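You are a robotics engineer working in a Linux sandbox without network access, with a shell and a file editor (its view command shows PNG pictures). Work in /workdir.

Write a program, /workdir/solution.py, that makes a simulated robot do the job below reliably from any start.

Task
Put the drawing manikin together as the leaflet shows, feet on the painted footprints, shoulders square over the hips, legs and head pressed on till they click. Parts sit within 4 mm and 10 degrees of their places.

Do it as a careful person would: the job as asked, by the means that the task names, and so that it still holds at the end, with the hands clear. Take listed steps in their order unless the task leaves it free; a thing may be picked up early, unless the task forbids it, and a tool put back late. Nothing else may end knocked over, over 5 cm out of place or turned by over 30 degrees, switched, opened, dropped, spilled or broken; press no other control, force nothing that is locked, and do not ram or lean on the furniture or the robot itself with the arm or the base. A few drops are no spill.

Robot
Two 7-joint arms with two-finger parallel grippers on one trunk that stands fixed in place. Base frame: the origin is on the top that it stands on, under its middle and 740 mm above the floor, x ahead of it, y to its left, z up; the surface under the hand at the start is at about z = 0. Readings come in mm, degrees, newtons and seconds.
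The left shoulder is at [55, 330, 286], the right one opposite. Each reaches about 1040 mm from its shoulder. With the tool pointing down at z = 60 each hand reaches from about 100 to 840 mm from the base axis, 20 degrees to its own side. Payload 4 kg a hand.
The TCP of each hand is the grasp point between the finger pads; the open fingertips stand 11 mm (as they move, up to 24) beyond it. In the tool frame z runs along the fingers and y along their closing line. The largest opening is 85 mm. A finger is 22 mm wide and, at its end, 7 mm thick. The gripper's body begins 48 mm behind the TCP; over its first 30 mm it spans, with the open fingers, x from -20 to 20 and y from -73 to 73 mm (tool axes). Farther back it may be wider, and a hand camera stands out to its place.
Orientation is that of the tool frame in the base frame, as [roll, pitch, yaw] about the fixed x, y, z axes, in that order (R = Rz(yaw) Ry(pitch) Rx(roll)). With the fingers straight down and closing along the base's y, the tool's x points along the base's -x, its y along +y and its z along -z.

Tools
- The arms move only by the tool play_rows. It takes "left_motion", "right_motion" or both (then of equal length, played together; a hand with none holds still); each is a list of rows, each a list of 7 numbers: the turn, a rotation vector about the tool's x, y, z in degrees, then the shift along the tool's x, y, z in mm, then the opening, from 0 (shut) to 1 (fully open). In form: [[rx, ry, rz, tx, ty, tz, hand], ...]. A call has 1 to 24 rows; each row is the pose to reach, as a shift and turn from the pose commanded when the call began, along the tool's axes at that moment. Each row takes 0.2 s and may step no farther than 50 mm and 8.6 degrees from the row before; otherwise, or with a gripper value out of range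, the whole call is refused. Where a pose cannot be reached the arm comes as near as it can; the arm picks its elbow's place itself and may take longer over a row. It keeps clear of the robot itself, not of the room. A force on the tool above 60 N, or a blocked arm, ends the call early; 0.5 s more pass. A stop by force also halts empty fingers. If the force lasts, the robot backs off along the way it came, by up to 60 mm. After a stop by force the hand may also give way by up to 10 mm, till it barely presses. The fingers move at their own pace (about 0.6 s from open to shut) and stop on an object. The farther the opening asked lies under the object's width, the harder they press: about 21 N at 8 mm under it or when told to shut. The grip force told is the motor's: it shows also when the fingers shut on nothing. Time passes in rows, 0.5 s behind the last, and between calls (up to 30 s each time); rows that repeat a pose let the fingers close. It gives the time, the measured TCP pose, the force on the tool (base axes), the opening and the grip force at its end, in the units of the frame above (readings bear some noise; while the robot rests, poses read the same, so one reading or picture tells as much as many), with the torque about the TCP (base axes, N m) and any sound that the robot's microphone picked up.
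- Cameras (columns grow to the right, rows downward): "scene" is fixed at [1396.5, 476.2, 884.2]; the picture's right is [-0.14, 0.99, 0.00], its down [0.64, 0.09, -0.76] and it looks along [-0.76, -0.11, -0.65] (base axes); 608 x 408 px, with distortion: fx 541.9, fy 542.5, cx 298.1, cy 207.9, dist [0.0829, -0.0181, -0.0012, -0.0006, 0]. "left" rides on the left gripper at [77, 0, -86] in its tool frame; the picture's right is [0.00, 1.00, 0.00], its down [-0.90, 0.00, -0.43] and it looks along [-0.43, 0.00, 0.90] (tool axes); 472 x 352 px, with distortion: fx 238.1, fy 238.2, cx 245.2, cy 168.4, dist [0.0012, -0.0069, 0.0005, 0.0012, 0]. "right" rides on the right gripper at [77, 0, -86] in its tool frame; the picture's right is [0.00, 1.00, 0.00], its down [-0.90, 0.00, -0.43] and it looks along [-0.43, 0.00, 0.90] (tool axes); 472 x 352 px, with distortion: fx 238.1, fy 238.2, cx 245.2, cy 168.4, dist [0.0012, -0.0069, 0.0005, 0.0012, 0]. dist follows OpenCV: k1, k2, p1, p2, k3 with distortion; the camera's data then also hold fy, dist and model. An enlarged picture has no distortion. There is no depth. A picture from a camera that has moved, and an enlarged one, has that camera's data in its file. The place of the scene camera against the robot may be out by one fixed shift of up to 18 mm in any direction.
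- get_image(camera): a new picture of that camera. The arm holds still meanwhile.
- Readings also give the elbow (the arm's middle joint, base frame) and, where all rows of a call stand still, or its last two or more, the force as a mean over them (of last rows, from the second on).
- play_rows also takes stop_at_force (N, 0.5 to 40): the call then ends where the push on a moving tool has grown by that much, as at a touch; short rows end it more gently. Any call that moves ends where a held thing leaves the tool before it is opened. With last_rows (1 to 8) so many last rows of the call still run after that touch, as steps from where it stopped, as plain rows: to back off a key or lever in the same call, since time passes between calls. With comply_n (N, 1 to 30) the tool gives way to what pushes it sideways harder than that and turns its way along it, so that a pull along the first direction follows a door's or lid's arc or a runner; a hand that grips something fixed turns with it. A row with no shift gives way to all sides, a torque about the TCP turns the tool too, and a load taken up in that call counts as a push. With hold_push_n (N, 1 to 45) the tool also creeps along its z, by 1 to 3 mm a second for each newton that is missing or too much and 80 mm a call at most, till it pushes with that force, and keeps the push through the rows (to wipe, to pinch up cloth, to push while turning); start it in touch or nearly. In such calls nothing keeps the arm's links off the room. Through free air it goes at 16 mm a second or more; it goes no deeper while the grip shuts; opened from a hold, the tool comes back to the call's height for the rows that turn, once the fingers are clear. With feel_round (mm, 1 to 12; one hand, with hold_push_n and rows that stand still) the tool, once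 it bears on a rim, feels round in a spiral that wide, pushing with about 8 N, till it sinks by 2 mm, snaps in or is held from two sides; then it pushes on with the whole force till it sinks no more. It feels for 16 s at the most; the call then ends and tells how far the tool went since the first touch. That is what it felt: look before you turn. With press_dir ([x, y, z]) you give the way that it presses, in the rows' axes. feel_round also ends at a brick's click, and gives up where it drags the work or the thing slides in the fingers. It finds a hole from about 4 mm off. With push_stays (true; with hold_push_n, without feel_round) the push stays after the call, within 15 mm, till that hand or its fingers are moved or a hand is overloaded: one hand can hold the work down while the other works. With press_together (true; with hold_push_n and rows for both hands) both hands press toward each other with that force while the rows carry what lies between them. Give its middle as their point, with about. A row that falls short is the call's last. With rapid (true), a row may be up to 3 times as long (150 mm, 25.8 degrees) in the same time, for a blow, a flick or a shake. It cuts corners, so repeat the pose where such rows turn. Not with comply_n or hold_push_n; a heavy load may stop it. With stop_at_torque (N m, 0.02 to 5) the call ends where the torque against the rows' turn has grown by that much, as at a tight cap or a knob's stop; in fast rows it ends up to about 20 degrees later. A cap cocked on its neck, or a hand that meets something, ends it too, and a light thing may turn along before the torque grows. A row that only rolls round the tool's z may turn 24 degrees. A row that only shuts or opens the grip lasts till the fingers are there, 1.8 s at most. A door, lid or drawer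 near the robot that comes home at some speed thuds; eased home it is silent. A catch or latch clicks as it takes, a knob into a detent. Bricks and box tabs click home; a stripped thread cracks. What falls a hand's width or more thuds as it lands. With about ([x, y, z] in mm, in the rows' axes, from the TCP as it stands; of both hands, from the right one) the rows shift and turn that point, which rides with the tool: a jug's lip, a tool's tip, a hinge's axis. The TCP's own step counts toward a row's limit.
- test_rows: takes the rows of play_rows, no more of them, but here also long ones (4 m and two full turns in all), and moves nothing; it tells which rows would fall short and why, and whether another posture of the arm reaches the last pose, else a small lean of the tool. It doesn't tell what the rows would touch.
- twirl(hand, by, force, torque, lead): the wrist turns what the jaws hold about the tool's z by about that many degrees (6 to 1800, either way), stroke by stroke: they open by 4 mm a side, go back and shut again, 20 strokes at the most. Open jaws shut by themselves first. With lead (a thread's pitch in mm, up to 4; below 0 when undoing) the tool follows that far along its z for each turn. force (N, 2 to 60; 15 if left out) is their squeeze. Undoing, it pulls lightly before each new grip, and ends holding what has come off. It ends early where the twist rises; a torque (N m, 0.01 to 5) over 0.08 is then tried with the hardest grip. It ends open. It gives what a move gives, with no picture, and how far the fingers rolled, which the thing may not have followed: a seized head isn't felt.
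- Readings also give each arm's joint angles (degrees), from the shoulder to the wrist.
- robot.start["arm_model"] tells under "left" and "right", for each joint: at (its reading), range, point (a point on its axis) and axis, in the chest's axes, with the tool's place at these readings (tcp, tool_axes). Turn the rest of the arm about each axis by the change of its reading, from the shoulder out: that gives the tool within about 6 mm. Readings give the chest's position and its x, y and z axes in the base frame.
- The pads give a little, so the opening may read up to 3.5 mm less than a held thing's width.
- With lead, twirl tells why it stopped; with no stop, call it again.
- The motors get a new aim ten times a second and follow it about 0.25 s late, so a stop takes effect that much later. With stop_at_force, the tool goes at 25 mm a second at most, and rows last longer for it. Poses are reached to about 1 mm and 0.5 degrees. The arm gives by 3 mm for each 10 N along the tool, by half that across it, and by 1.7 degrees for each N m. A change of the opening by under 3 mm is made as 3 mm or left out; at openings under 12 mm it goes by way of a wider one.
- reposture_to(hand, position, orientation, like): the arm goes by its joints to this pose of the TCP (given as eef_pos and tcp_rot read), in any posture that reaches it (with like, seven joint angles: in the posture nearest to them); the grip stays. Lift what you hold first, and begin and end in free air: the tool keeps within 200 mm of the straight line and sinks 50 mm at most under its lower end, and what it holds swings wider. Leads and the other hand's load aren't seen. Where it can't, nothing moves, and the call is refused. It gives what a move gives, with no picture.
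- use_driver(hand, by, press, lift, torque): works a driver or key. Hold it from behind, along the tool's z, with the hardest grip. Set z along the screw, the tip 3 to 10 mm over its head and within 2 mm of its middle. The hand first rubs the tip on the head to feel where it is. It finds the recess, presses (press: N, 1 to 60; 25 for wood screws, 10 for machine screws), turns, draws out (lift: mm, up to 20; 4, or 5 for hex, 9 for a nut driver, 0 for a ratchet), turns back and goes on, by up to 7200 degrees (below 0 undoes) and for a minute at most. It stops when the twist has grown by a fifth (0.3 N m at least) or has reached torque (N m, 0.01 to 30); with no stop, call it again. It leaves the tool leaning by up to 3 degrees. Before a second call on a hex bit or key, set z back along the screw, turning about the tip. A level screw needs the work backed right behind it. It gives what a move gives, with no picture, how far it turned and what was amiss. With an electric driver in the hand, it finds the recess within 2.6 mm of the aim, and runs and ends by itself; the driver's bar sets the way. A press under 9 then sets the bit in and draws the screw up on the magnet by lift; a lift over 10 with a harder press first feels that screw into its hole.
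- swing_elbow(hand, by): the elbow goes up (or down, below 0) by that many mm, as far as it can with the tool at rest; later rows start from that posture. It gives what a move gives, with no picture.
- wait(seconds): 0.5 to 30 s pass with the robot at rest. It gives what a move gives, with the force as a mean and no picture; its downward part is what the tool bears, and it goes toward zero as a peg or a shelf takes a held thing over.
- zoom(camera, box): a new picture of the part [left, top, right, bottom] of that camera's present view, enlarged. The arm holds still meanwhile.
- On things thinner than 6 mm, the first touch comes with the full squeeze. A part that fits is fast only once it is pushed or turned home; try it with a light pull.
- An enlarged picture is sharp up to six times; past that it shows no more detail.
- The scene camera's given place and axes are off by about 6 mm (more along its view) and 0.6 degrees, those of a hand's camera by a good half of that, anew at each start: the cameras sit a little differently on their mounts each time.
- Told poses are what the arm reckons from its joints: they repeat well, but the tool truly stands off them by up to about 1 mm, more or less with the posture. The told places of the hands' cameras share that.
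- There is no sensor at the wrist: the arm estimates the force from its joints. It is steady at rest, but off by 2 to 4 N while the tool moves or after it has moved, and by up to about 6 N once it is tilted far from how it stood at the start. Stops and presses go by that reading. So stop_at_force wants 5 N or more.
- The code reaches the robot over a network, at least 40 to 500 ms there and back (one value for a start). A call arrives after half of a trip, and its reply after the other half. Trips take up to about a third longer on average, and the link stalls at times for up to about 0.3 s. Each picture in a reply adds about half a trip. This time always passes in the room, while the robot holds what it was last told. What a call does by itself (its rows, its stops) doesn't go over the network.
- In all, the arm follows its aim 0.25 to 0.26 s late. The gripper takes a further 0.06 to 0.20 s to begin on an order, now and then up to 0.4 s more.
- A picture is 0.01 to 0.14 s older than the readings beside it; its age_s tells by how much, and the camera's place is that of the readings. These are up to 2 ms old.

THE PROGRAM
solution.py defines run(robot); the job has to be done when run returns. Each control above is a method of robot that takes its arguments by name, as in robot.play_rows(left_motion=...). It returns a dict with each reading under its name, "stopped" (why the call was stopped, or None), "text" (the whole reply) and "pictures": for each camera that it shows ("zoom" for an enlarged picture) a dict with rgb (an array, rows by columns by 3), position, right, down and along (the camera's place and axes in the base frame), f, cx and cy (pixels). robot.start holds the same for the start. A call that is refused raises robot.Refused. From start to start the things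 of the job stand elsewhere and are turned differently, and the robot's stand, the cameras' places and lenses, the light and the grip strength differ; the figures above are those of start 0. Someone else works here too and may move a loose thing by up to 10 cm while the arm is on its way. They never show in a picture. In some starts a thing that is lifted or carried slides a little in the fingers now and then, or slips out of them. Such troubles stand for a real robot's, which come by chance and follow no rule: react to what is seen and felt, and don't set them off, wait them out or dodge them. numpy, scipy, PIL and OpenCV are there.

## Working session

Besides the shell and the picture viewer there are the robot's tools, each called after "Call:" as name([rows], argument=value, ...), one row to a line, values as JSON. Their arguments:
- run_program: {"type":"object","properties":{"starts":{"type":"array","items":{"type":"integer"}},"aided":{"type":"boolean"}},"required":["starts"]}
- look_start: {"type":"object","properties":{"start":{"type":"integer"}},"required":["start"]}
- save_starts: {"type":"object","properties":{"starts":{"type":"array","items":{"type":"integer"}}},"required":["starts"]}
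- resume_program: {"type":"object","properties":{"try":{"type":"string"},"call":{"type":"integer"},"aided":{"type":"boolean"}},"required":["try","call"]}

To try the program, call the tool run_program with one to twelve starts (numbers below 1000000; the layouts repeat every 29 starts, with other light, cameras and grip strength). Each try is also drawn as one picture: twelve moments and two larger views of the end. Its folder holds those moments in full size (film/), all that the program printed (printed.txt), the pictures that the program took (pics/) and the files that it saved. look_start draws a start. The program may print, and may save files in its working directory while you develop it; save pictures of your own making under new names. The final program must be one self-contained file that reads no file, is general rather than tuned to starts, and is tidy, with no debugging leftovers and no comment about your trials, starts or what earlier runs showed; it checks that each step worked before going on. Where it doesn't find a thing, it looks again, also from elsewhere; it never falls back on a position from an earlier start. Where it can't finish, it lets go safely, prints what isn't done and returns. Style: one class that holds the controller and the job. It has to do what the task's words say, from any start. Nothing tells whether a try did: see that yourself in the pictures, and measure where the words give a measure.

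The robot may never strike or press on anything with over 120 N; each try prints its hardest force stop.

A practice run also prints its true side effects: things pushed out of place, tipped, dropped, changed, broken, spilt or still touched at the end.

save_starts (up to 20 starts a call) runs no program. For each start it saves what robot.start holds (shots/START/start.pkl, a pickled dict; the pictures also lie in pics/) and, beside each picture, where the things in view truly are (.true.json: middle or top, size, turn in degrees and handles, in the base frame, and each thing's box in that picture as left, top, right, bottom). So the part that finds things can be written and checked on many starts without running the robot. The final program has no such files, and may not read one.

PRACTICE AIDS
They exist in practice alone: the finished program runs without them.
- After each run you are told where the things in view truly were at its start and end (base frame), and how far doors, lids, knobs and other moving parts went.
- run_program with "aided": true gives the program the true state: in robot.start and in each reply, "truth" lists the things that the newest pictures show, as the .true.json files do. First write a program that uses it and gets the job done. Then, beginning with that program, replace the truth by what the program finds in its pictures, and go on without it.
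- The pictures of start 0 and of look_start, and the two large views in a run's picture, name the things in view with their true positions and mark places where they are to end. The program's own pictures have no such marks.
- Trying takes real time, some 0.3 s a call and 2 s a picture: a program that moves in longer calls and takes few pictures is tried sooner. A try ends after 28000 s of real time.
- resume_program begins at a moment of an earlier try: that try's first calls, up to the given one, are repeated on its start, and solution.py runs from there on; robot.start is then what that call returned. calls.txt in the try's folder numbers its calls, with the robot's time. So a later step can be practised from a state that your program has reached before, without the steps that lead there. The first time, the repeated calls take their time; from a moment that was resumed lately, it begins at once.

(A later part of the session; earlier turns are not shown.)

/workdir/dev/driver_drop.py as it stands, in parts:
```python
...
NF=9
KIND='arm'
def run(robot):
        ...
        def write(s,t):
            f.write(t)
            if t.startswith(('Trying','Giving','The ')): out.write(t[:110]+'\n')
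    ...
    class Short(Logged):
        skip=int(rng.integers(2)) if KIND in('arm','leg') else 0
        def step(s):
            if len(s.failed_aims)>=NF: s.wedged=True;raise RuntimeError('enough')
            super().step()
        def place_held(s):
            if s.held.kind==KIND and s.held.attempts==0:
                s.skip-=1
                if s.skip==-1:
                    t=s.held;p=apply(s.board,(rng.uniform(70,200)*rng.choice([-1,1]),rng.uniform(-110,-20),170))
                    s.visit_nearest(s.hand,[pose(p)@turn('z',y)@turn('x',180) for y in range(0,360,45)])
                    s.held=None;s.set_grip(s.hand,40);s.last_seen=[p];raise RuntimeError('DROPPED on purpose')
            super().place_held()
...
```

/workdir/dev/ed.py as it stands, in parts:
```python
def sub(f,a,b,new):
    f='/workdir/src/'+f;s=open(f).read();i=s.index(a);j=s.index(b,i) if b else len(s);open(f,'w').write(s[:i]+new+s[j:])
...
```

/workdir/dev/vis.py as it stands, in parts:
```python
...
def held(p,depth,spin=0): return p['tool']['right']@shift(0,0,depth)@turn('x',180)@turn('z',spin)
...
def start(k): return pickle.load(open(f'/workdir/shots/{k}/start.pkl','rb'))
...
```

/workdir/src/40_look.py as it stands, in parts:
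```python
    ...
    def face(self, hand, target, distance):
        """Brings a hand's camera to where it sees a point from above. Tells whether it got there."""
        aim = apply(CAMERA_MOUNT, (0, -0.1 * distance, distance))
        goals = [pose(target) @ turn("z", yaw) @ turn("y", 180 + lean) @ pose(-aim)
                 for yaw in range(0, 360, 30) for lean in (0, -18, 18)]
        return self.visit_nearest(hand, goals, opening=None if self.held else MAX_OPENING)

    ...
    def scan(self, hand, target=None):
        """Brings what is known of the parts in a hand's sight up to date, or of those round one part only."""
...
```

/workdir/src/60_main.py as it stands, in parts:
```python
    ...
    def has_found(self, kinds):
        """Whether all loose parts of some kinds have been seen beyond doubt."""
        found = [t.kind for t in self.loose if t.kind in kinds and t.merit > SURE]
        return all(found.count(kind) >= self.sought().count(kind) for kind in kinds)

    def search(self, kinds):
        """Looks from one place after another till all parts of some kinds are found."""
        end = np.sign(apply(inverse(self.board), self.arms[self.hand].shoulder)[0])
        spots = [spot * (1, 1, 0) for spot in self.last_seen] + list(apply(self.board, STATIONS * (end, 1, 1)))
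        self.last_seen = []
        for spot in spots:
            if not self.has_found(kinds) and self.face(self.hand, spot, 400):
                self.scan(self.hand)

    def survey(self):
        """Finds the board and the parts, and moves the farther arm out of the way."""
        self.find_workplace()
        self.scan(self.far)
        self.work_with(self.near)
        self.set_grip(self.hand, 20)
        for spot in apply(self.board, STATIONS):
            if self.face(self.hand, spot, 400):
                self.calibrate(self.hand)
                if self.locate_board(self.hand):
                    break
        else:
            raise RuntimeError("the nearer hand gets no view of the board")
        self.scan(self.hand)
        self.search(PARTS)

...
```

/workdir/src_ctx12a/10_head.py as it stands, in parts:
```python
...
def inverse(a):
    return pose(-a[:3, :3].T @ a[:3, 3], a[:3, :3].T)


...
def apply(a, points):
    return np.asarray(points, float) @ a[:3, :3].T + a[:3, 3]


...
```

```bash
cd /workdir/runs; python3 - <<'E'
import re,glob,collections
C=collections.Counter();S=collections.defaultdict(list)
for f in sorted(glob.glob('0[23]*/detail.txt')):
    g=None;n=0
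    for l in open(f):
        m=re.match(r"===== grip (\w+) \d+ \('cost', \d+, 'width', ([0-9.]+).*'tilt', (\d+)",l)
        if m: g=(m[1],float(m[2]));tl=m[3]
        if re.search(r"play . 20 \{'stop_at_force': 7\}",l) and g: C[g]+=1;t0=float(l.split()[0])
        if re.match(r'\s*[0-9.]+ (play|repo)',l): t=float(l.split()[0])
        if 'left the fingers' in l or 'fingers missed' in l: S[g].append((f[:12],'miss' if 'missed' in l else round(t-t0),tl))
for g in sorted(C): print(g,C[g],S[g])
E
sed -n '/^ 530.7/,$p' 037_start216/detail.txt | grep -E "identify|Trying|=====" | cut -c1-170 | head -70
```

```text
Trying again: the hips has left the fingers.
       identify 83 [-157.  119.   20.] ['ball'] -> ('ball', array([-157.8,  119. ,   20.2]), [-0.0, -0.0, 1.0], 1.91) 0.1
       identify 84 [-124.   35.   49.] ['chest'] -> ('chest', array([-125.1,   35.1,   36.9]), [-0.0, 0.0, 1.0], 1.97) 0.1
       identify 86 [  -1. -116.   29.] ['head'] -> ('head', array([  -1.9, -115.5,   29.8]), [-0.0, -0.0, 1.0], 1.82) 0.2
       identify 88 [ -90. -109.   16.] ['neck'] -> ('neck', array([ -91.2, -108.1,   16. ]), [-0.0, -0.0, 1.0], 1.93) 0.2
       identify 89 [-158.  119.   20.] ['ball'] -> ('ball', array([-157.2,  120.6,   20.1]), [-0.0, -0.0, 1.0], 1.86) 0.1
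       identify 90 [-125.   35.   49.] ['chest'] -> ('chest', array([-125.4,   36.1,   37. ]), [-0.0, 0.0, 1.0], 1.81) 0.1
       identify 91 [  -2. -116.   30.] ['head'] -> ('head', array([  -0.8, -113.3,   29.7]), [-0.0, -0.0, 1.0], 1.84) 0.1
       identify 93 [ -91. -108.   16.] ['neck'] -> ('neck', array([ -93.4, -110.2,   16.2]), [-0.0, -0.0, 1.0], 1.84) 0.1
       identify 94 [  -1. -113.   30.] ['head'] -> ('head', array([  -2.9, -115.2,   29.9]), [-0.0, -0.0, 1.0], 1.94) 0.1
       identify 96 [-125.   36.   50.] ['chest'] -> ('chest', array([-126.4,   36. ,   37.3]), [-0.0, -0.0, 1.0], 1.91) 0.1
       identify 97 [ -93. -110.   16.] ['neck'] -> ('neck', array([ -92.1, -108.1,   16.1]), [-0.0, -0.0, 1.0], 1.84) 0.2
       identify 98 [  -3. -115.   30.] ['head'] -> ('head', array([  -2. , -113.1,   29.7]), [-0.0, 0.0, 1.0], 1.85) 0.1
       identify 100 [-126.   36.   50.] ['chest'] -> ('chest', array([-126.1,   33.7,   37.3]), [-0.0, -0.0, 1.0], 1.95) 0.3
       identify 101 [ -92. -108.   16.] ['neck'] -> ('neck', array([ -92. , -110.9,   16.3]), [-0.0, -0.0, 1.0], 1.9) 0.3
       identify 102 [  -2. -113.   30.] ['head'] -> ('head', array([  -1.6, -115.5,   30. ]), [-0.0, 0.0, 1.0], 1.81) 0.3
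       identify 104 [-157.  121.   20.] ['ball'] -> ('ball', array([-157.4,  120.6,   19.9]), [-0.0, -0.0, 1.0], 1.94) 0.1
       identify 105 [-126.   34.   50.] ['chest'] -> ('chest', array([-125.4,   36.5,   36.4]), [-0.0, -0.0, 1.0], 1.83) 0.1
       identify 106 [ -92. -111.   16.] ['neck'] -> ('neck', array([ -91.3, -107.6,   15.7]), [-0.0, -0.0, 1.0], 1.92) 0.2
       identify 107 [  -2. -115.   30.] ['head'] -> ('head', array([  -1.2, -112.5,   29.4]), [-0.0, 0.0, 1.0], 1.87) 0.1
       identify 110 [-825.  -99.   20.] [] -> None 3.1
       identify 111 [-824. -189.   20.] [] -> None 4.3
       identify 112 [-834.   -4.   20.] [] -> None 3.8
       identify 115 [-821.   -5.   20.] [] -> None 3.8
       identify 116 [-827.  -83.   20.] [] -> None 4.9
Trying again: no hips is to be found.
       identify 119 [-125.   36.   49.] ['chest'] -> ('chest', array([-125.6,   34.1,   37. ]), [-0.0, -0.0, 1.0], 1.99) 0.2
       identify 120 [ -91. -108.   16.] ['neck'] -> ('neck', array([ -91.6, -110.4,   16.2]), [-0.0, -0.0, 1.0], 1.86) 0.1
       identify 121 [  -1. -112.   29.] ['head'] -> ('head', array([  -1.3, -115.3,   29.9]), [-0.0, 0.0, 1.0], 1.78) 0.1
       identify 123 [  -1. -115.   30.] ['head'] -> ('head', array([  -2.1, -117.6,   29.8]), [-0.0, 0.0, 1.0], 1.79) 0.1
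       identify 125 [-157.  121.   20.] ['ball'] -> ('ball', array([-157.3,  120.2,   19.8]), [-0.0, -0.0, 1.0], 1.95) 0.1
       identify 126 [-126.   34.   50.] ['chest'] -> ('chest', array([-125. ,   35.8,   36.8]), [-0.0, -0.0, 1.0], 1.99) 0.2
       identify 127 [ -92. -110.   16.] ['neck'] -> ('neck', array([ -90.9, -108.6,   16.1]), [-0.0, -0.0, 1.0], 1.78) 0.1
       identify 129 [  -2. -118.   30.] ['head'] -> ('head', array([  -2.6, -116.8,   29.7]), [-0.0, 0.0, 1.0], 1.78) 0.1
       identify 130 [ -91. -109.   16.] ['neck'] -> ('neck', array([ -93.2, -112.1,   16. ]), [0.0, 0.0, 1.0], 1.82) 2.7
       identify 132 [-157.  120.   20.] ['ball'] -> ('ball', array([-158.6,  119.4,   19.9]), [-0.0, -0.0, 1.0], 1.85) 0.1
       identify 133 [-125.   36.   49.] ['chest'] -> ('chest', array([-126.2,   34.8,   36.8]), [-0.0, 0.0, 1.0], 1.95) 0.1
       identify 134 [  -3. -117.   30.] ['head'] -> ('head', array([  -2. , -114.2,   30. ]), [-0.0, 0.0, 1.0], 1.85) 0.1
       identify 135 [ -93. -112.   16.] ['neck'] -> ('neck', array([ -92.3, -109.3,   16.1]), [-0.0, 0.0, 1.0], 1.76) 0.1
       identify 137 [-159.  119.   20.] ['ball'] -> ('ball', array([-157.7,  117.4,   19.9]), [-0.0, -0.0, 1.0], 1.91) 0.1
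       identify 138 [-126.   35.   49.] ['chest'] -> ('chest', array([-125.4,   33.3,   37. ]), [-0.0, 0.0, 1.0], 1.96) 0.2
       identify 139 [ -92. -109.   16.] ['neck'] -> ('neck', array([ -92.2, -111.9,   16.3]), [-0.0, 0.0, 1.0], 1.87) 0.1
       identify 141 [  -2. -114.   30.] ['head'] -> ('head', array([  -1.3, -115. ,   29.8]), [-0.0, 0.0, 1.0], 1.76) 0.1
       identify 142 [-158.  117.   20.] ['ball'] -> ('ball', array([-157.7,  119. ,   19.8]), [-0.0, -0.0, 1.0], 1.82) 0.1
       identify 143 [-125.   33.   50.] ['chest'] -> ('chest', array([-125.5,   34.8,   36.7]), [-0.0, -0.0, 1.0], 1.92) 0.2
       identify 144 [ -92. -112.   16.] ['neck'] -> ('neck', array([ -91.8, -109.8,   16. ]), [-0.0, 0.0, 1.0], 1.9) 0.1
       identify 147 [-823. -152.   20.] [] -> None 2.9
       identify 149 [474. 456.  20.] [] -> ('hips', array([476. , 457.5,  14.8]), [-0.06, 0.98, -0.18], 1.88) 3.6
===== grip hips 2 ('cost', 246, 'width', 53.6, 'at', array([-0. ,  8.7, 18.7]), 'z', array([ 0. , -0.7, -0.7]), 'y', array([1., 0., 0.]), 'tilt', 55) 2.5
       identify 151 [488. 454.  13.] ['hips'] -> ('hips', array([478.3, 458.3,  14.3]), [-0.03, 0.98, -0.17], 1.76) 2.8
===== grip hips 2 ('cost', 223, 'width', 53.6, 'at', array([-0. ,  8.7, 18.7]), 'z', array([ 0. , -0.7, -0.7]), 'y', array([1., 0., 0.]), 'tilt', 55) 2.6
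===== grip ball 48 ('cost', 44, 'width', 27.5, 'at', array([-0. ,  0. , 25.8]), 'z', array([ 0., -0., -1.]), 'y', array([ 0.7, -0.7,  0. ]), 'tilt', 0) 2.0
       identify 160 [-158.  119.   20.] ['ball'] -> ('ball', array([-157.3,  118.9,   20.3]), [-0.0, -0.0, 1.0], 1.87) 0.1
       identify 161 [-218.   79.   20.] [] -> None 0.3
===== grip ball 48 ('cost', 31, 'width', 27.5, 'at', array([-0. ,  0. , 25.8]), 'z', array([ 0., -0., -1.]), 'y', array([ 0.7, -0.7,  0. ]), 'tilt', 0) 1.5
===== grip chest 2 ('cost', 41, 'width', 33.8, 'at', array([ 0. ,  0. , 48.3]), 'z', array([ 0., -0., -1.]), 'y', array([ 0., -1.,  0.]), 'tilt', 0) 0.5
       identify 170 [-125.   35.   49.] ['chest'] -> ('chest', array([-125.1,   34.9,   37.1]), [0.0, -0.0, 1.0], 1.95) 0.1
       identify 171 [-200.  -69.   20.] [] -> None 0.3
       identify 172 [-219.   78.   20.] [] -> None 0.3
===== grip chest 2 ('cost', 30, 'width', 33.8, 'at', array([ 0. ,  0. , 48.3]), 'z', array([ 0., -0., -1.]), 'y', array([ 0., -1.,  0.]), 'tilt', 0) 0.4
===== grip arm 2 ('cost', 78, 'width', 18.8, 'at', array([20.5, -0. , 14.3]), 'z', array([ 0.,  0., -1.]), 'y', array([0., 1., 0.]), 'tilt', 3) 3.8
===== grip arm 2 ('cost', 61, 'width', 18.8, 'at', array([20.5, -0. , 15.8]), 'z', array([ 0.,  0., -1.]), 'y', array([0., 1., 0.]), 'tilt', 3) 2.3
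===== grip arm 1 ('cost', 68, 'width', 18.8, 'at', array([20.5,  0. , 14.3]), 'z', array([ 0., -0., -1.]), 'y', array([ 0., -1.,  0.]), 'tilt', 3) 2.5
===== grip arm 1 ('cost', 53, 'width', 18.8, 'at', array([20.5,  0. , 14.3]), 'z', array([ 0., -0., -1.]), 'y', array([ 0., -1.,  0.]), 'tilt', 3) 2.4
===== grip neck 72 ('cost', 47, 'width', 15, 'at', array([ 0. ,  0. , 25.9]), 'z', array([-0., -0., -1.]), 'y', array([-0.7, -0.7,  0. ]), 'tilt', 0) 1.9
       identify 197 [ -92. -110.   16.] ['neck'] -> ('neck', array([ -92.1, -109.8,   16.2]), [-0.0, 0.0, 1.0], 1.96) 0.1
===== grip neck 72 ('cost', 40, 'width', 15, 'at', array([ 0. ,  0. , 25.9]), 'z', array([-0., -0., -1.]), 'y', array([-0.7, -0.7,  0. ]), 'tilt', 0) 1.5
===== grip head 12 ('cost', 27, 'width', 27, 'at', array([-0. ,  0. , 27.9]), 'z', array([ 0., -0., -1.]), 'y', array([ 0.3, -1. ,  0. ]), 'tilt', 0) 1.6
       identify 206 [  -1. -115.   30.] ['head'] -> ('head', array([  -2.2, -115.1,   30. ]), [-0.0, 0.0, 1.0], 1.91) 0.1
===== grip head 12 ('cost', 20, 'width', 27, 'at', array([-0. ,  0. , 27.9]), 'z', array([ 0., -0., -1.]), 'y', array([ 0.3, -1. ,  0. ]), 'tilt', 0) 1.9Traceback (most recent call last):
  File "<stdin>", line 10, in <module>
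NameError: name 't0' is not defined. Did you mean: 't'?
```

View /workdir/runs/037_start216/film.png

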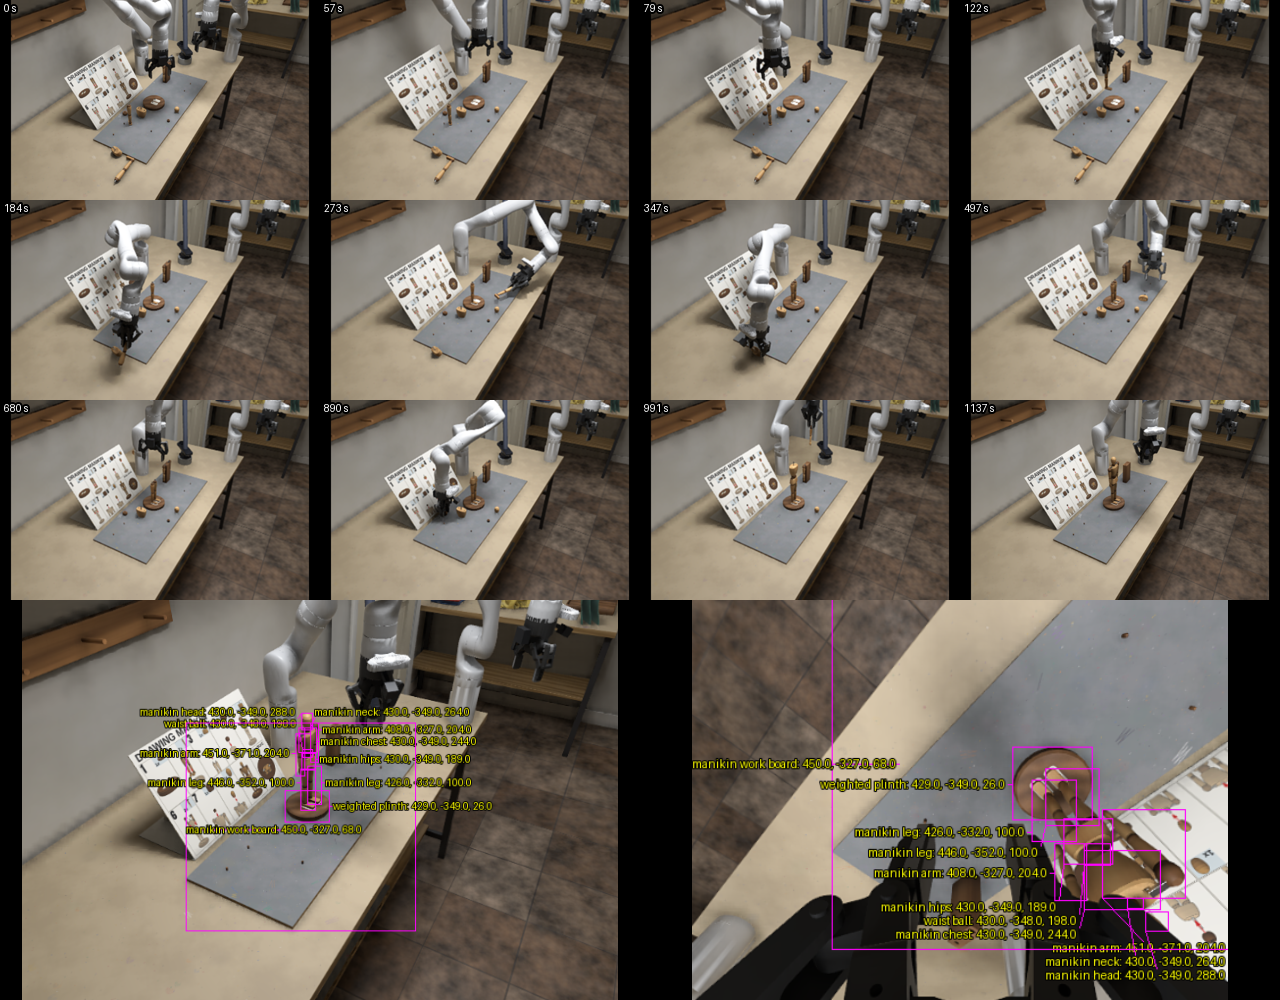

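```bash
cd /workdir/runs; python3 - <<'E'
import re,glob,collections,pickle,numpy as np,os
C=collections.Counter();S=collections.defaultdict(list);Y=[]
for f in sorted(glob.glob('0[23]*/detail.txt')):
    g=None;t0=t=0;held=False;k=int(re.search(r'start(\d+)',f)[1]);B=None;ys=[]
    if os.path.exists(f[:-10]+'log.pkl') and f>'031':
        B=np.linalg.inv(pickle.load(open(f[:-10]+'log.pkl','rb'))[-1]['board'])
    for l in open(f):
        m=re.match(r"===== grip (\w+) \d+ \('cost', \d+, 'width', ([0-9.]+).*'tilt', (\d+)",l)
        if m: g=(m[1],float(m[2]));tl=m[3]
        m=re.match(r'\s*([0-9.]+) (play|repo)[^\[]*\[([^\]]*)\].* w ([0-9.]+) ([-0-9.]+)',l)
        if m:
            dt=min(float(m[1])-t,3.5);t=float(m[1]);p=np.array(m[3].split(),float)
            if B is not None and float(m[4])>5 and float(m[5])>10: ys.append((*(B@np.r_[p,1])[:3],dt))
        if re.search(r"play . 20 \{'stop_at_force': 7\}",l) and g: C[g]+=1;t0=t
        if 'left the fingers' in l or 'fingers missed' in l: S[g].append((f[:12],'miss' if 'missed' in l else round(t-t0),tl))
    if ys: ys=np.array(ys);Y.append(ys);print(f[:12],int(ys[:,1].min()),end='; ')
print()
for g in sorted(C): print(g,C[g],S[g])
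Y=np.vstack(Y);print([(y,round(Y[Y[:,1]<y,3].sum()/Y[:,3].sum(),3)) for y in(-300,-250,-200,-150,-100)],[(y,round(Y[Y[:,1]>y,3].sum()/Y[:,3].sum(),3)) for y in(150,200,300)])
E
```

```text
031_start174 -98; 032_start178 -163; 032_start179 -131; 032_start180 -189; 032_start183 -141; 032_start188 -163; 032_start189 -133; 033_start191 -153; 033_start193 -138; 033_start194 -163; 033_start195 -161; 033_start196 -112; 033_start197 -365; 033_start199 -311; 033_start200 -165; 033_start201 -131; 033_start202 -135; 035_start0/d -340; 035_start2/d -382; 035_start5/d -130; 037_start203 -110; 037_start206 -143; 037_start210 -132; 037_start216 -166; 037_start221 -123; 037_start224 -166; 037_start227 -227; 037_start231 -137; 
('arm', 13.0) 2 []
('arm', 16.0) 10 []
('arm', 18.8) 69 [('025_start176', 1594, '3'), ('035_start0/d', 'miss', '0'), ('035_start5/d', 10, '3')]
('ball', 27.5) 29 [('037_start210', 3, '0')]
('chest', 33.8) 24 []
('chest', 56.6) 4 []
('head', 27.0) 26 [('037_start231', 'miss', '0')]
('hips', 32.0) 24 []
('hips', 53.6) 8 [('037_start216', 8, '8'), ('037_start216', 17, '41')]
('leg', 17.5) 2 []
('leg', 22.7) 57 []
('neck', 15.0) 27 [('032_start178', 15, '47')]
[(-300, np.float64(0.004)), (-250, np.float64(0.008)), (-200, np.float64(0.012)), (-150, np.float64(0.024)), (-100, np.float64(0.078))] [(150, np.float64(0.026)), (200, np.float64(0.022)), (300, np.float64(0.013))]
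```

```bash
cd /workdir/dev; grep -n "^CIRCLE" ../src/*.py; python3 - <<'E'
from ed import *
sub('60_main.py','    def search(','    def survey','''    def search(self, kinds):
        """Looks from one place after another till all parts of some kinds are found.

        It begins where a part was lost, goes over the board, and ends with a circle round the first place."""
        end = np.sign(apply(inverse(self.board), self.arms[self.hand].shoulder)[0])
        lost = [spot * (1, 1, 0) for spot in self.last_seen]
        circle = [spot + (x, y, 0) for spot in lost for x, y in CIRCLE[::4] * 230]
        for spot in lost + list(apply(self.board, STATIONS * (end, 1, 1))) + circle:
            if not self.has_found(kinds) and self.face(self.hand, spot, 400):
                self.scan(self.hand)
        if self.has_found(kinds):
            self.last_seen = []

''')
E
cd ..; sed -i "s/^KIND='arm'/KINDS=('arm','ball','head','chest','hips','neck','leg')/; s/^NF=9/NF=12/; s/        skip=int(rng.integers(2)) if KIND in('arm','leg') else 0/        todo={k:int(rng.integers(2)) if k in LIMBS else 0 for k in rng.choice(KINDS,3,replace=False)}/" dev/driver_drop.py; python3 - <<'E'
s=open('/workdir/dev/driver_drop.py').read()
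s=s.replace("""            if s.held.kind==KIND and s.held.attempts==0:
                s.skip-=1
                if s.skip==-1:""","""            if s.held.kind in s.todo and s.held.attempts==0:
                s.todo[s.held.kind]-=1
                if s.todo[s.held.kind]==-1:""").replace("RuntimeError('DROPPED on purpose')","RuntimeError('DROPPED on purpose '+t.kind)").replace("rng.uniform(-110,-20),170))","rng.uniform(-90,40),rng.uniform(150,230)))")
open('/workdir/dev/driver_drop.py','w').write(s)
E
cp dev/driver_drop.py solution.py
```

```text
../src/15_shapes.py:6:CIRCLE = np.column_stack([np.cos(AROUND), np.sin(AROUND)])
```

Call:
run_program(starts=[1,6,9,14,17,19], aided=true)

```text
start 1: the program ran to its end; ended at 1070 s after 423 calls; force stops 0; side effects: none; picture: runs/038_start1/film.png
truly, at the start (base frame, mm): manikin hips middle [694.0, -409.0, 41.0], turned -14.0 degrees; waist ball middle [630.0, -341.0, 20.0], turned -165.0 degrees; manikin chest middle [322.0, -31.0, 47.0], turned -68.0 degrees; manikin arm middle [168.0, -158.0, 81.0], turned -45.0 degrees; manikin arm middle [125.0, -115.0, 81.0], turned 135.0 degrees; manikin neck middle [462.0, -111.0, 7.0], turned -49.0 degrees; manikin leg middle [488.0, -256.0, 80.0], turned 56.0 degrees; manikin leg middle [569.0, -470.0, 80.0], turned 24.0 degrees; manikin head middle [282.0, -226.0, 28.0], turned 34.0 degrees; leaflet middle [241.0, -538.0, 133.0], turned 137.0 degrees; manikin work board middle [380.0, -257.0, 68.0], turned 135.0 degrees; weighted plinth middle [359.0, -278.0, 26.0], turned 135.0 degrees
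truly, at the end (base frame, mm): manikin hips middle [359.0, -278.0, 189.0], turned 136.0 degrees; waist ball middle [359.0, -278.0, 198.0], turned -178.0 degrees; manikin chest middle [359.0, -278.0, 244.0], turned -45.0 degrees; manikin arm middle [381.0, -299.0, 204.0], turned -44.0 degrees; manikin arm middle [337.0, -257.0, 204.0], turned 135.0 degrees; manikin neck middle [358.0, -278.0, 264.0], turned 124.0 degrees; manikin leg middle [375.0, -281.0, 100.0], turned 137.0 degrees; manikin leg middle [356.0, -261.0, 100.0], turned 135.0 degrees; manikin head middle [359.0, -278.0, 288.0], turned 57.0 degrees; weighted plinth middle [359.0, -278.0, 26.0], turned 135.0 degrees; manikin work board middle [380.0, -257.0, 68.0], turned 135.0 degrees; leaflet middle [241.0, -538.0, 133.0], turned 137.0 degrees
Trying again: DROPPED on purpose hips.
Trying again: DROPPED on purpose neck.
Trying again: DROPPED on purpose head.
Trying again: the head doesn't go onto its seat.
Trying again: the arm finds no way there.
Trying again: the head doesn't go onto its seat.
The manikin is put together.
clock 1070.3

start 6: the program ran to its end; ended at 664 s after 329 calls; force stops 0; side effects: none; picture: runs/038_start6/film.png
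truly, at the start (base frame, mm): manikin hips middle [387.0, -447.0, 41.0], turned -19.0 degrees; waist ball middle [721.0, -327.0, 10.0], turned -12.0 degrees; manikin chest middle [521.0, -484.0, 47.0], turned -122.0 degrees; manikin arm middle [239.0, -229.0, 81.0], turned -45.0 degrees; manikin arm middle [195.0, -185.0, 81.0], turned 135.0 degrees; manikin neck middle [287.0, -344.0, 16.0], turned -85.0 degrees; manikin leg middle [462.0, -527.0, 80.0], turned 13.0 degrees; manikin leg middle [594.0, -448.0, 80.0], turned -168.0 degrees; manikin head middle [289.0, -196.0, 28.0], turned -169.0 degrees; weighted plinth middle [429.0, -348.0, 26.0], turned 135.0 degrees; manikin work board middle [451.0, -327.0, 68.0], turned 135.0 degrees; leaflet middle [305.0, -612.0, 133.0], turned 138.0 degrees
truly, at the end (base frame, mm): manikin hips middle [430.0, -349.0, 189.0], turned 135.0 degrees; waist ball middle [430.0, -349.0, 198.0], turned -50.0 degrees; manikin chest middle [430.0, -349.0, 244.0], turned -45.0 degrees; manikin arm middle [451.0, -371.0, 204.0], turned -45.0 degrees; manikin arm middle [409.0, -327.0, 204.0], turned 135.0 degrees; manikin neck middle [430.0, -349.0, 264.0], turned 130.0 degrees; manikin leg middle [446.0, -352.0, 100.0], turned 134.0 degrees; manikin leg middle [427.0, -332.0, 100.0], turned 135.0 degrees; manikin head middle [242.0, -271.0, 23.0], turned -124.0 degrees; weighted plinth middle [430.0, -348.0, 26.0], turned 135.0 degrees; manikin work board middle [451.0, -327.0, 68.0], turned 135.0 degrees
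Trying again: DROPPED on purpose leg.
Trying again: DROPPED on purpose hips.
Trying again: the seat of the hips is not where it was.
Trying again: DROPPED on purpose neck.
Trying again: the fingers missed the head.
Trying again: the head is not where it was.
Trying again: the hand has no room to take the head.
Trying again: the hand has no room to take the head.
Trying again: the hand has no room to take the head.
Trying again: the hand has no room to take the head.
Trying again: the hand has no room to take the head.
Trying again: the hand has no room to take the head.
Trying again: the hand has no room to take the head.
Trying again: the hand has no room to take the head.
Trying again: the hand has no room to take the head.
Trying again: the hand has no room to take the head.
Trying again: enough.
Giving up: the arm is caught on something. Not done: head put on.
clock 664.0

start 9: the program ran to its end; ended at 819 s after 344 calls; force stops 0; side effects: none; picture: runs/038_start9/film.png
truly, at the start (base frame, mm): manikin hips middle [718.0, -396.0, 41.0], turned 9.0 degrees; waist ball middle [547.0, -451.0, 20.0], turned -4.0 degrees; manikin chest middle [351.0, -113.0, 47.0], turned -7.0 degrees; manikin arm middle [239.0, -229.0, 81.0], turned -45.0 degrees; manikin arm middle [195.0, -185.0, 81.0], turned 135.0 degrees; manikin neck middle [569.0, -330.0, 16.0], turned -137.0 degrees; manikin leg middle [625.0, -328.0, 80.0], turned 124.0 degrees; manikin leg middle [592.0, -529.0, 80.0], turned 146.0 degrees; manikin head middle [98.0, -179.0, 28.0], turned 29.0 degrees; weighted plinth middle [429.0, -349.0, 26.0], turned 135.0 degrees; manikin work board middle [450.0, -327.0, 68.0], turned 135.0 degrees; leaflet middle [311.0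, -612.0, 133.0], turned 130.0 degrees
truly, at the end (base frame, mm): manikin hips middle [430.0, -349.0, 189.0], turned -45.0 degrees; waist ball middle [430.0, -348.0, 198.0], turned 25.0 degrees; manikin chest middle [430.0, -349.0, 244.0], turned -45.0 degrees; manikin arm middle [451.0, -371.0, 204.0], turned -45.0 degrees; manikin arm middle [408.0, -327.0, 204.0], turned 135.0 degrees; manikin neck middle [430.0, -349.0, 264.0], turned -148.0 degrees; manikin leg middle [446.0, -352.0, 100.0], turned 134.0 degrees; manikin leg middle [426.0, -332.0, 100.0], turned 135.0 degrees; manikin head middle [430.0, -349.0, 288.0], turned 162.0 degrees; leaflet middle [311.0, -612.0, 133.0], turned 130.0 degrees; weighted plinth middle [429.0, -349.0, 26.0], turned 135.0 degrees; manikin work board middle [450.0, -327.0, 68.0], turned 135.0 degrees
Trying again: DROPPED on purpose ball.
Trying again: DROPPED on purpose arm.
Trying again: DROPPED on purpose neck.
The manikin is put together.
clock 819.3

start 14: the program ran to its end; ended at 841 s after 372 calls; force stops 0; side effects: none; picture: runs/038_start14/film.png
truly, at the start (base frame, mm): manikin hips middle [630.0, -650.0, 41.0], turned 116.0 degrees; waist ball middle [684.0, -418.0, 20.0], turned -85.0 degrees; manikin chest middle [586.0, -260.0, 47.0], turned 7.0 degrees; manikin arm middle [239.0, -229.0, 81.0], turned -45.0 degrees; manikin arm middle [195.0, -185.0, 81.0], turned 135.0 degrees; manikin neck middle [593.0, -347.0, 16.0], turned -55.0 degrees; manikin leg middle [756.0, -536.0, 80.0], turned -142.0 degrees; manikin leg middle [608.0, -525.0, 80.0], turned -16.0 degrees; manikin head middle [453.0, -101.0, 18.0], turned 32.0 degrees; leaflet middle [256.0, -563.0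, 133.0], turned 135.0 degrees; weighted plinth middle [429.0, -348.0, 26.0], turned 135.0 degrees; manikin work board middle [451.0, -327.0, 68.0], turned 135.0 degrees
truly, at the end (base frame, mm): manikin hips middle [429.0, -348.0, 189.0], turned 135.0 degrees; waist ball middle [430.0, -349.0, 198.0], turned -118.0 degrees; manikin chest middle [430.0, -349.0, 244.0], turned -46.0 degrees; manikin arm middle [451.0, -371.0, 204.0], turned -46.0 degrees; manikin arm middle [408.0, -326.0, 204.0], turned 134.0 degrees; manikin neck middle [430.0, -349.0, 264.0], turned -37.0 degrees; manikin leg middle [426.0, -331.0, 100.0], turned 136.0 degrees; manikin leg middle [446.0, -351.0, 100.0], turned 135.0 degrees; manikin head middle [429.0, -349.0, 288.0], turned 46.0 degrees; weighted plinth middle [429.0, -348.0, 26.0], turned 135.0 degrees; manikin work board middle [451.0, -327.0, 68.0], turned 135.0 degrees
Trying again: DROPPED on purpose leg.
Trying again: DROPPED on purpose ball.
Trying again: the arm finds no way there.
Trying again: DROPPED on purpose arm.
The manikin is put together.
clock 840.8

start 17: the program ran to its end; ended at 1025 s after 428 calls; force stops 0; side effects: none; picture: runs/038_start17/film.png
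truly, at the start (base frame, mm): manikin hips middle [202.0, 226.0, 41.0], turned 103.0 degrees; waist ball middle [240.0, -22.0, 10.0], turned -79.0 degrees; manikin chest middle [581.0, 296.0, 47.0], turned 95.0 degrees; manikin arm middle [549.0, 539.0, 81.0], turned -135.0 degrees; manikin arm middle [592.0, 583.0, 81.0], turned 45.0 degrees; manikin neck middle [474.0, 217.0, 16.0], turned -75.0 degrees; manikin leg middle [157.0, 128.0, 80.0], turned 30.0 degrees; manikin leg middle [348.0, 271.0, 80.0], turned 174.0 degrees; manikin head middle [720.0, 387.0, 28.0], turned 173.0 degrees; weighted plinth middle [429.0, 349.0, 26.0], turned 45.0 degrees; manikin work board middle [450.0, 327.0, 68.0], turned 45.0 degrees; leaflet middle [315.0, 598.0, 133.0], turned 41.0 degrees
truly, at the end (base frame, mm): manikin hips middle [430.0, 349.0, 189.0], turned -135.0 degrees; waist ball middle [430.0, 349.0, 198.0], turned -31.0 degrees; manikin chest middle [430.0, 349.0, 244.0], turned 44.0 degrees; manikin arm middle [408.0, 328.0, 204.0], turned -136.0 degrees; manikin arm middle [452.0, 371.0, 204.0], turned 44.0 degrees; manikin neck middle [430.0, 349.0, 264.0], turned -31.0 degrees; manikin leg middle [426.0, 332.0, 100.0], turned 45.0 degrees; manikin leg middle [446.0, 352.0, 100.0], turned 46.0 degrees; manikin head middle [429.0, 349.0, 288.0], turned -104.0 degrees; leaflet middle [315.0, 598.0, 133.0], turned 41.0 degrees; weighted plinth middle [429.0, 349.0, 26.0], turned 45.0 degrees; manikin work board middle [450.0, 327.0, 68.0], turned 45.0 degrees
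Trying again: DROPPED on purpose leg.
Trying again: the arm finds no way there.
Trying again: DROPPED on purpose hips.
Trying again: the arm finds no way there.
Trying again: the arm finds no way there.
Trying again: DROPPED on purpose chest.
The manikin is put together.
clock 1025.0

start 19: the program ran to its end; ended at 928 s after 379 calls; force stops 0; side effects: none; picture: runs/038_start19/film.png
truly, at the start (base frame, mm): manikin hips middle [756.0, -437.0, 41.0], turned 91.0 degrees; waist ball middle [589.0, -446.0, 20.0], turned -3.0 degrees; manikin chest middle [274.0, -187.0, 47.0], turned 136.0 degrees; manikin arm middle [239.0, -229.0, 81.0], turned -45.0 degrees; manikin arm middle [195.0, -185.0, 81.0], turned 135.0 degrees; manikin neck middle [523.0, -269.0, 16.0], turned 131.0 degrees; manikin leg middle [485.0, -436.0, 80.0], turned 109.0 degrees; manikin leg middle [648.0, -539.0, 80.0], turned 94.0 degrees; manikin head middle [131.0, -197.0, 28.0], turned -137.0 degrees; leaflet middle [282.0, -601.0, 133.0], turned 146.0 degrees; weighted plinth middle [429.0, -348.0, 26.0], turned 135.0 degrees; manikin work board middle [451.0, -327.0, 68.0], turned 135.0 degrees
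truly, at the end (base frame, mm): manikin hips middle [430.0, -349.0, 189.0], turned 135.0 degrees; waist ball middle [430.0, -349.0, 198.0], turned -24.0 degrees; manikin chest middle [430.0, -349.0, 244.0], turned 134.0 degrees; manikin arm middle [409.0, -327.0, 204.0], turned 134.0 degrees; manikin arm middle [451.0, -371.0, 204.0], turned -46.0 degrees; manikin neck middle [430.0, -349.0, 264.0], turned 85.0 degrees; manikin leg middle [446.0, -351.0, 100.0], turned 134.0 degrees; manikin leg middle [427.0, -332.0, 100.0], turned 134.0 degrees; manikin head middle [430.0, -349.0, 288.0], turned -37.0 degrees; leaflet middle [282.0, -601.0, 133.0], turned 146.0 degrees; weighted plinth middle [430.0, -348.0, 26.0], turned 135.0 degrees; manikin work board middle [451.0, -327.0, 68.0], turned 135.0 degrees
Trying again: DROPPED on purpose hips.
Trying again: DROPPED on purpose ball.
Trying again: DROPPED on purpose arm.
The manikin is put together.
clock 928.0
```

```bash
cd /workdir/runs; grep -B12 -A22 "fingers missed" 038_start6/detail.txt | grep -v " repo " | cut -c1-175 | head -36; awk '/DROPPED on purpose head/{p=1} p' 038_start1/detail.txt | grep -v " repo " | grep -E "=====|ident|Trying|fit|force|push" | cut -c1-190
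```

```text
 633.7 play r 3  [ 329.9 -214.   123.1] q [-110  -29 -112  128  -38   46  -90] F [-1.2  2.  -1.1] w 22.3 0.1 
 634.9 play r 2  [ 329.8 -214.1  122.3] q [-110  -29 -113  128  -38   46  -90] F [-0.8  1.8 -1. ] w 41.2 0.0 
       identify 153 [205.  19.  30.] ['head'] -> ('head', array([205.9,  19.3,  29.8]), [0.0, -0.0, 1.0], 1.88) 0.2
       fit confirm 154 ['head'] [-0.  -0.1  0.3] [ 0.  0. -0.] 0.89
===== grip head 12 ('cost', 24, 'width', 27, 'at', array([ 0. , -0. , 27.9]), 'z', array([-0.,  0., -1.]), 'y', array([-0.9,  0.5,  0. ]), 'tilt', 0) 2.3
 639.4 play r 3  [ 287.1 -196.7  108.9] q [-103  -28 -112  134  -41   42  -92] F [-1.7  1.4 -1.1] w 41.2 0.1 
       fit confirm 155 ['head'] [-0.  -0.1  0.1] [0.  0.  0.1] 0.84
 643.5 play r 15 {'stop_at_force': 9} [ 288.5 -196.    38.1] q [-118  -37 -130  139  -63   31  -71] F [-0.4  2.   0.8] w 41.2 0.0 ['heard: thud']
 644.7 play r 1  [ 288.5 -196.    38.3] q [-118  -37 -130  139  -63   31  -71] F [-0.3  2.1  0.9] w 0.0 15.5 
 645.9 play r 1  [ 288.5 -196.    38.3] q [-118  -37 -130  139  -63   31  -71] F [-0.3  2.1  0.8] w 40.9 0.1 
 647.3 play r 4  [ 287.7 -197.9  108.2] q [-104  -28 -113  134  -40   41  -92] F [ 0.6  0.4 -2.3] w 40.9 0.0 
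Trying again: the fingers missed the head.
===== grip head 12 ('cost', 39, 'width', 27, 'at', array([ 0. ,  0. , 27.9]), 'z', array([-0., -0., -1.]), 'y', array([-0.7, -0.7,  0. ]), 'tilt', 0) 3.7
 653.7 play r 11  [ 315.5 -160.8  124.1] q [-114  -22 -134  126  -25   41  -40] F [-0.2  0.3 -1.1] w 40.9 0.1 
       identify 157 [206.  19.  30.] ['head'] -> None 1.5
       identify 158 [187. 109.  20.] [] -> ('head', array([187.2, 107.9,  23.3]), [0.9, -0.4, 0.16], 1.94) 2.9
       identify 159 [196. -71.  20.] [] -> None 0.6
Trying again: the head is not where it was.
===== grip head 12 None 0.1
===== grip head 96 None 0.1
Trying again: the hand has no room to take the head.
 660.0 play r 9  [ 579.9 -279.5  329.6] q [-150  -38 -122   61  -32   95  -71] F [-0.9  0.2 -1.1] w 40.9 0.0 
===== grip head 96 None 0.6
Trying again: the hand has no room to take the head.
===== grip head 96 None 0.6
Trying again: the hand has no room to take the head.
 662.2 play l 2  [399.8 280.2 329.9] q [  78   20   94   99  -20   83 -161] F [ 2.1 -0.7 -1.1] w 85.3 0.1 
===== grip head 12 None 0.1
===== grip head 96 None 0.1
Trying again: the hand has no room to take the head.
===== grip head 12 None 0.1
===== grip head 96 None 0.1
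Trying again: the hand has no room to take the head.
===== grip head 12 None 0.1
Trying again: DROPPED on purpose head.
       fit measure_seat 126 ['chest', 'neck'] [0.3 0.9 0.1] [ 0.1 -0.  -0.4] 0.63
       fit inspect 126 ['head'] [-0.1 -0.1 -1. ] [ 0.8 -1.   0. ] 0.37
       fit inspect 126 ['head'] [ -0.   -0.2 -11.5] [ 2.1  0.  -0.3] 0.41
       identify 128 [158. -97.  20.] [] -> ('head', array([ 160. , -100.1,   26.8]), [0.58, 0.32, -0.75], 1.82) 1.6
===== grip head 12 ('cost', 243, 'width', 27, 'at', array([15.4,  3.8, 19. ]), 'z', array([-1. , -0.2, -0. ]), 'y', array([-0.2,  1. ,  0. ]), 'tilt', 50) 3.4
       identify 130 [ 160. -100.   27.] ['head'] -> ('head', array([157. , -98.9,  23.8]), [0.92, -0.39, -0.04], 1.68) 3.6
       identify 131 [ 265. -167.   20.] [] -> None 0.1
       identify 132 [293. -82.  20.] [] -> None 0.3
       identify 133 [207. -80.  20.] [] -> None 0.3
       fit confirm 134 ['head'] [0.1 2.8 0.8] [ 3.6 -0.8  1. ] 0.81
===== grip head 12 ('cost', 176, 'width', 27, 'at', array([-12.3,  -1.5,  22.3]), 'z', array([ 1. ,  0.1, -0.3]), 'y', array([-0.1,  1. ,  0. ]), 'tilt', 21) 3.2
       fit confirm 135 ['head'] [-0.   0.1  0. ] [ 1.7 -0.5 -1.6] 0.49
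 835.8 play r 15 {'stop_at_force': 9} [337.4 -79.1  36.5] q [-114  -50 -118  136  -94   62  143] F [-0.2 -0.7  0.3] w 41.2 0.0 
 841.7 play r 20 {'stop_at_force': 7} [337.6 -79.5  72.6] q [-111  -44 -114  134  -86   60  136] F [-1.1 -0.8 -1. ] w 26.4 35.4 
       fit measure_seat 137 ['chest', 'neck'] [ 0.2 -2.1 -0.6] [ 0.1 -0.1 -1.7] 0.91
       fit measure_seat 139 ['chest', 'neck'] [-0.  0.  0.] [-0.  -0.  -0.2] 0.74
       fit measure_seat 139 ['chest', 'neck'] [-0.   0.1  0.2] [ 0. -0. -0.] 0.71
 873.0 play r 6 {'stop_at_force': 8} [ 360.4 -264.8  305.1] q [-106  -53 -124   91   21   96   57] F [ 2.1 -5.  -0.2] w 26.4 35.6 
 874.7 play r 8 {'stop_at_force': 7} [ 361.2 -265.3  301.5] q [-106  -53 -124   91   21   96   57] F [ 0.8 -6.1 -0.4] w 26.4 35.4 ["stopped in row 5 (right hand): the force on the tool chang
 891.9 play r 2 {'hold_push_n': 11, 'feel_round': 4} [ 360.8 -265.2  301.5] q [-105  -54 -122   92   20   95   59] F [ 3.5 -6.3  5. ] w 26.4 35.5 ['the right tool went since the first touch:
 896.4 play r 19 {'hold_push_n': 11} [ 361.  -265.3  301.3] q [-105  -55 -122   91   20   95   59] F [ 2.4 -4.6 13.1] w 26.4 36.4 
Trying again: the head doesn't go onto its seat.
Trying again: the arm finds no way there.
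       fit measure_seat 141 ['chest', 'neck'] [-2.8  2.9  0.4] [0.1 0.  9.6] 0.72
       fit measure_seat 143 ['chest', 'neck'] [ 2.6 -2.4 -0.7] [-0.1  0.  -7. ] 0.66
       fit measure_seat 143 ['chest', 'neck'] [ 0.1 -0.   0. ] [-0.   0.  -0.4] 0.76
 971.9 play r 6 {'stop_at_force': 8} [ 356.2 -293.9  302.6] q [ 97 -38 131 122 -38  75 -45] F [0.2 1.  0.3] w 26.4 35.9 ['the right upper arm leant on something, up to 4 N']
 973.3 play r 8 {'stop_at_force': 7} [ 356.2 -293.1  301.4] q [ 97 -38 131 122 -38  75 -44] F [-0.1  0.7  0.3] w 26.4 35.8 ['the right upper arm leant on something, up to 30 N', "stopped in 
 980.9 play r 2 {'hold_push_n': 11, 'feel_round': 4} [ 354.8 -294.1  301.7] q [ 96 -38 130 122 -37  75 -45] F [ 0.9 -0.7  0.1] w 26.4 36.2 ['the right tool went since the first touch: [-1.5,
 983.8 play r 19 {'hold_push_n': 11} [ 354.3 -292.3  301.7] q [ 96 -38 129 122 -36  74 -45] F [0.3 0.3 1.7] w 26.4 34.9 ['the right upper arm leant on something, up to 63 N', 'hardest press 
Trying again: the head doesn't go onto its seat.
 996.9 play r 11 {'stop_at_force': 6} [ 521.9 -344.9   37. ] q [126 -62 118 105  46  44  54] F [-0.7  0.2  0.7] w 26.4 36.2 ['hardest press of base, trunk or arm so far: 70 N', 'stops so far
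===== grip head 12 ('cost', 172, 'width', 27, 'at', array([-13.6,  -1.6,  26.9]), 'z', array([ 0.9,  0.1, -0.5]), 'y', array([-0.1,  1. ,  0. ]), 'tilt', 36) 3.8
       identify 145 [-160.  -40.   24.] ['head'] -> ('head', array([-156.8,  -43. ,   23.6]), [0.92, -0.37, 0.13], 1.96) 3.4
       identify 146 [-197.  -67.   20.] [] -> None 0.4
       fit confirm 147 ['head'] [-0.1 -0.2  0.5] [ 0.1 -0.1  0.3] 0.95
===== grip head 12 ('cost', 159, 'width', 27, 'at', array([ 7.6, -9.8, 22.3]), 'z', array([-0.6,  0.8, -0.3]), 'y', array([0.8, 0.6, 0. ]), 'tilt', 7) 3.0
       fit confirm 148 ['head'] [ 0.1 -0.1  0.3] [-0.8  0.1 -0.7] 0.73
1034.3 play r 15 {'stop_at_force': 9} [ 522.4 -338.2   37.1] q [157 -49 141 102  50  51  36] F [-1.4 -2.7  0.3] w 40.8 0.1 ['hardest press of base, trunk or arm so far: 70 N', 'stops so far:
1040.0 play r 20 {'stop_at_force': 7} [ 522.7 -338.5   73.2] q [156 -46 138 101  46  55  39] F [-0.8 -0.9  0.1] w 26.4 36.0 ['hardest press of base, trunk or arm so far: 70 N', 'stops so far
       fit measure_seat 150 ['chest', 'neck'] [-1.7  1.3  0.4] [ 0.  -0.   0.5] 0.76
       fit measure_seat 152 ['chest', 'neck'] [0.  0.  0.3] [ 0.  -0.   0.1] 0.81
       fit measure_seat 152 ['chest', 'neck'] [0.1 0.  0. ] [ 0. -0.  0.] 0.82
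1059.5 play r 6 {'stop_at_force': 8} [ 362.  -286.7  305.5] q [115 -52 120  99 -18  90 120] F [ 0.3 -1.2  0.1] w 26.4 35.7 ['hardest press of base, trunk or arm so far: 70 N', 'stops so far:
1061.6 play r 8 {'stop_at_force': 7} [ 361.6 -287.6  297.1] q [115 -54 120 100 -17  90 120] F [ 0.7 -1.5 -0.4] w 26.4 35.6 ['hardest press of base, trunk or arm so far: 70 N', 'stops so far:
1063.2 play r 5 {'hold_push_n': 22} [ 361.2 -287.5  291.3] q [115 -55 120 100 -17  89 121] F [-0.8 -1.8 20.9] w 26.4 36.1 ['heard: snap', 'hardest press of base, trunk or arm so far: 70 N', 
       fit measure_seat 153 ['chest', 'neck'] [ 0.4 -0.1  0.1] [-0.  -0.   0.4] 0.82
       fit inspect 153 ['head'] [0.  0.  0.3] [-0.4 -1.1 -0.4] 0.89
```

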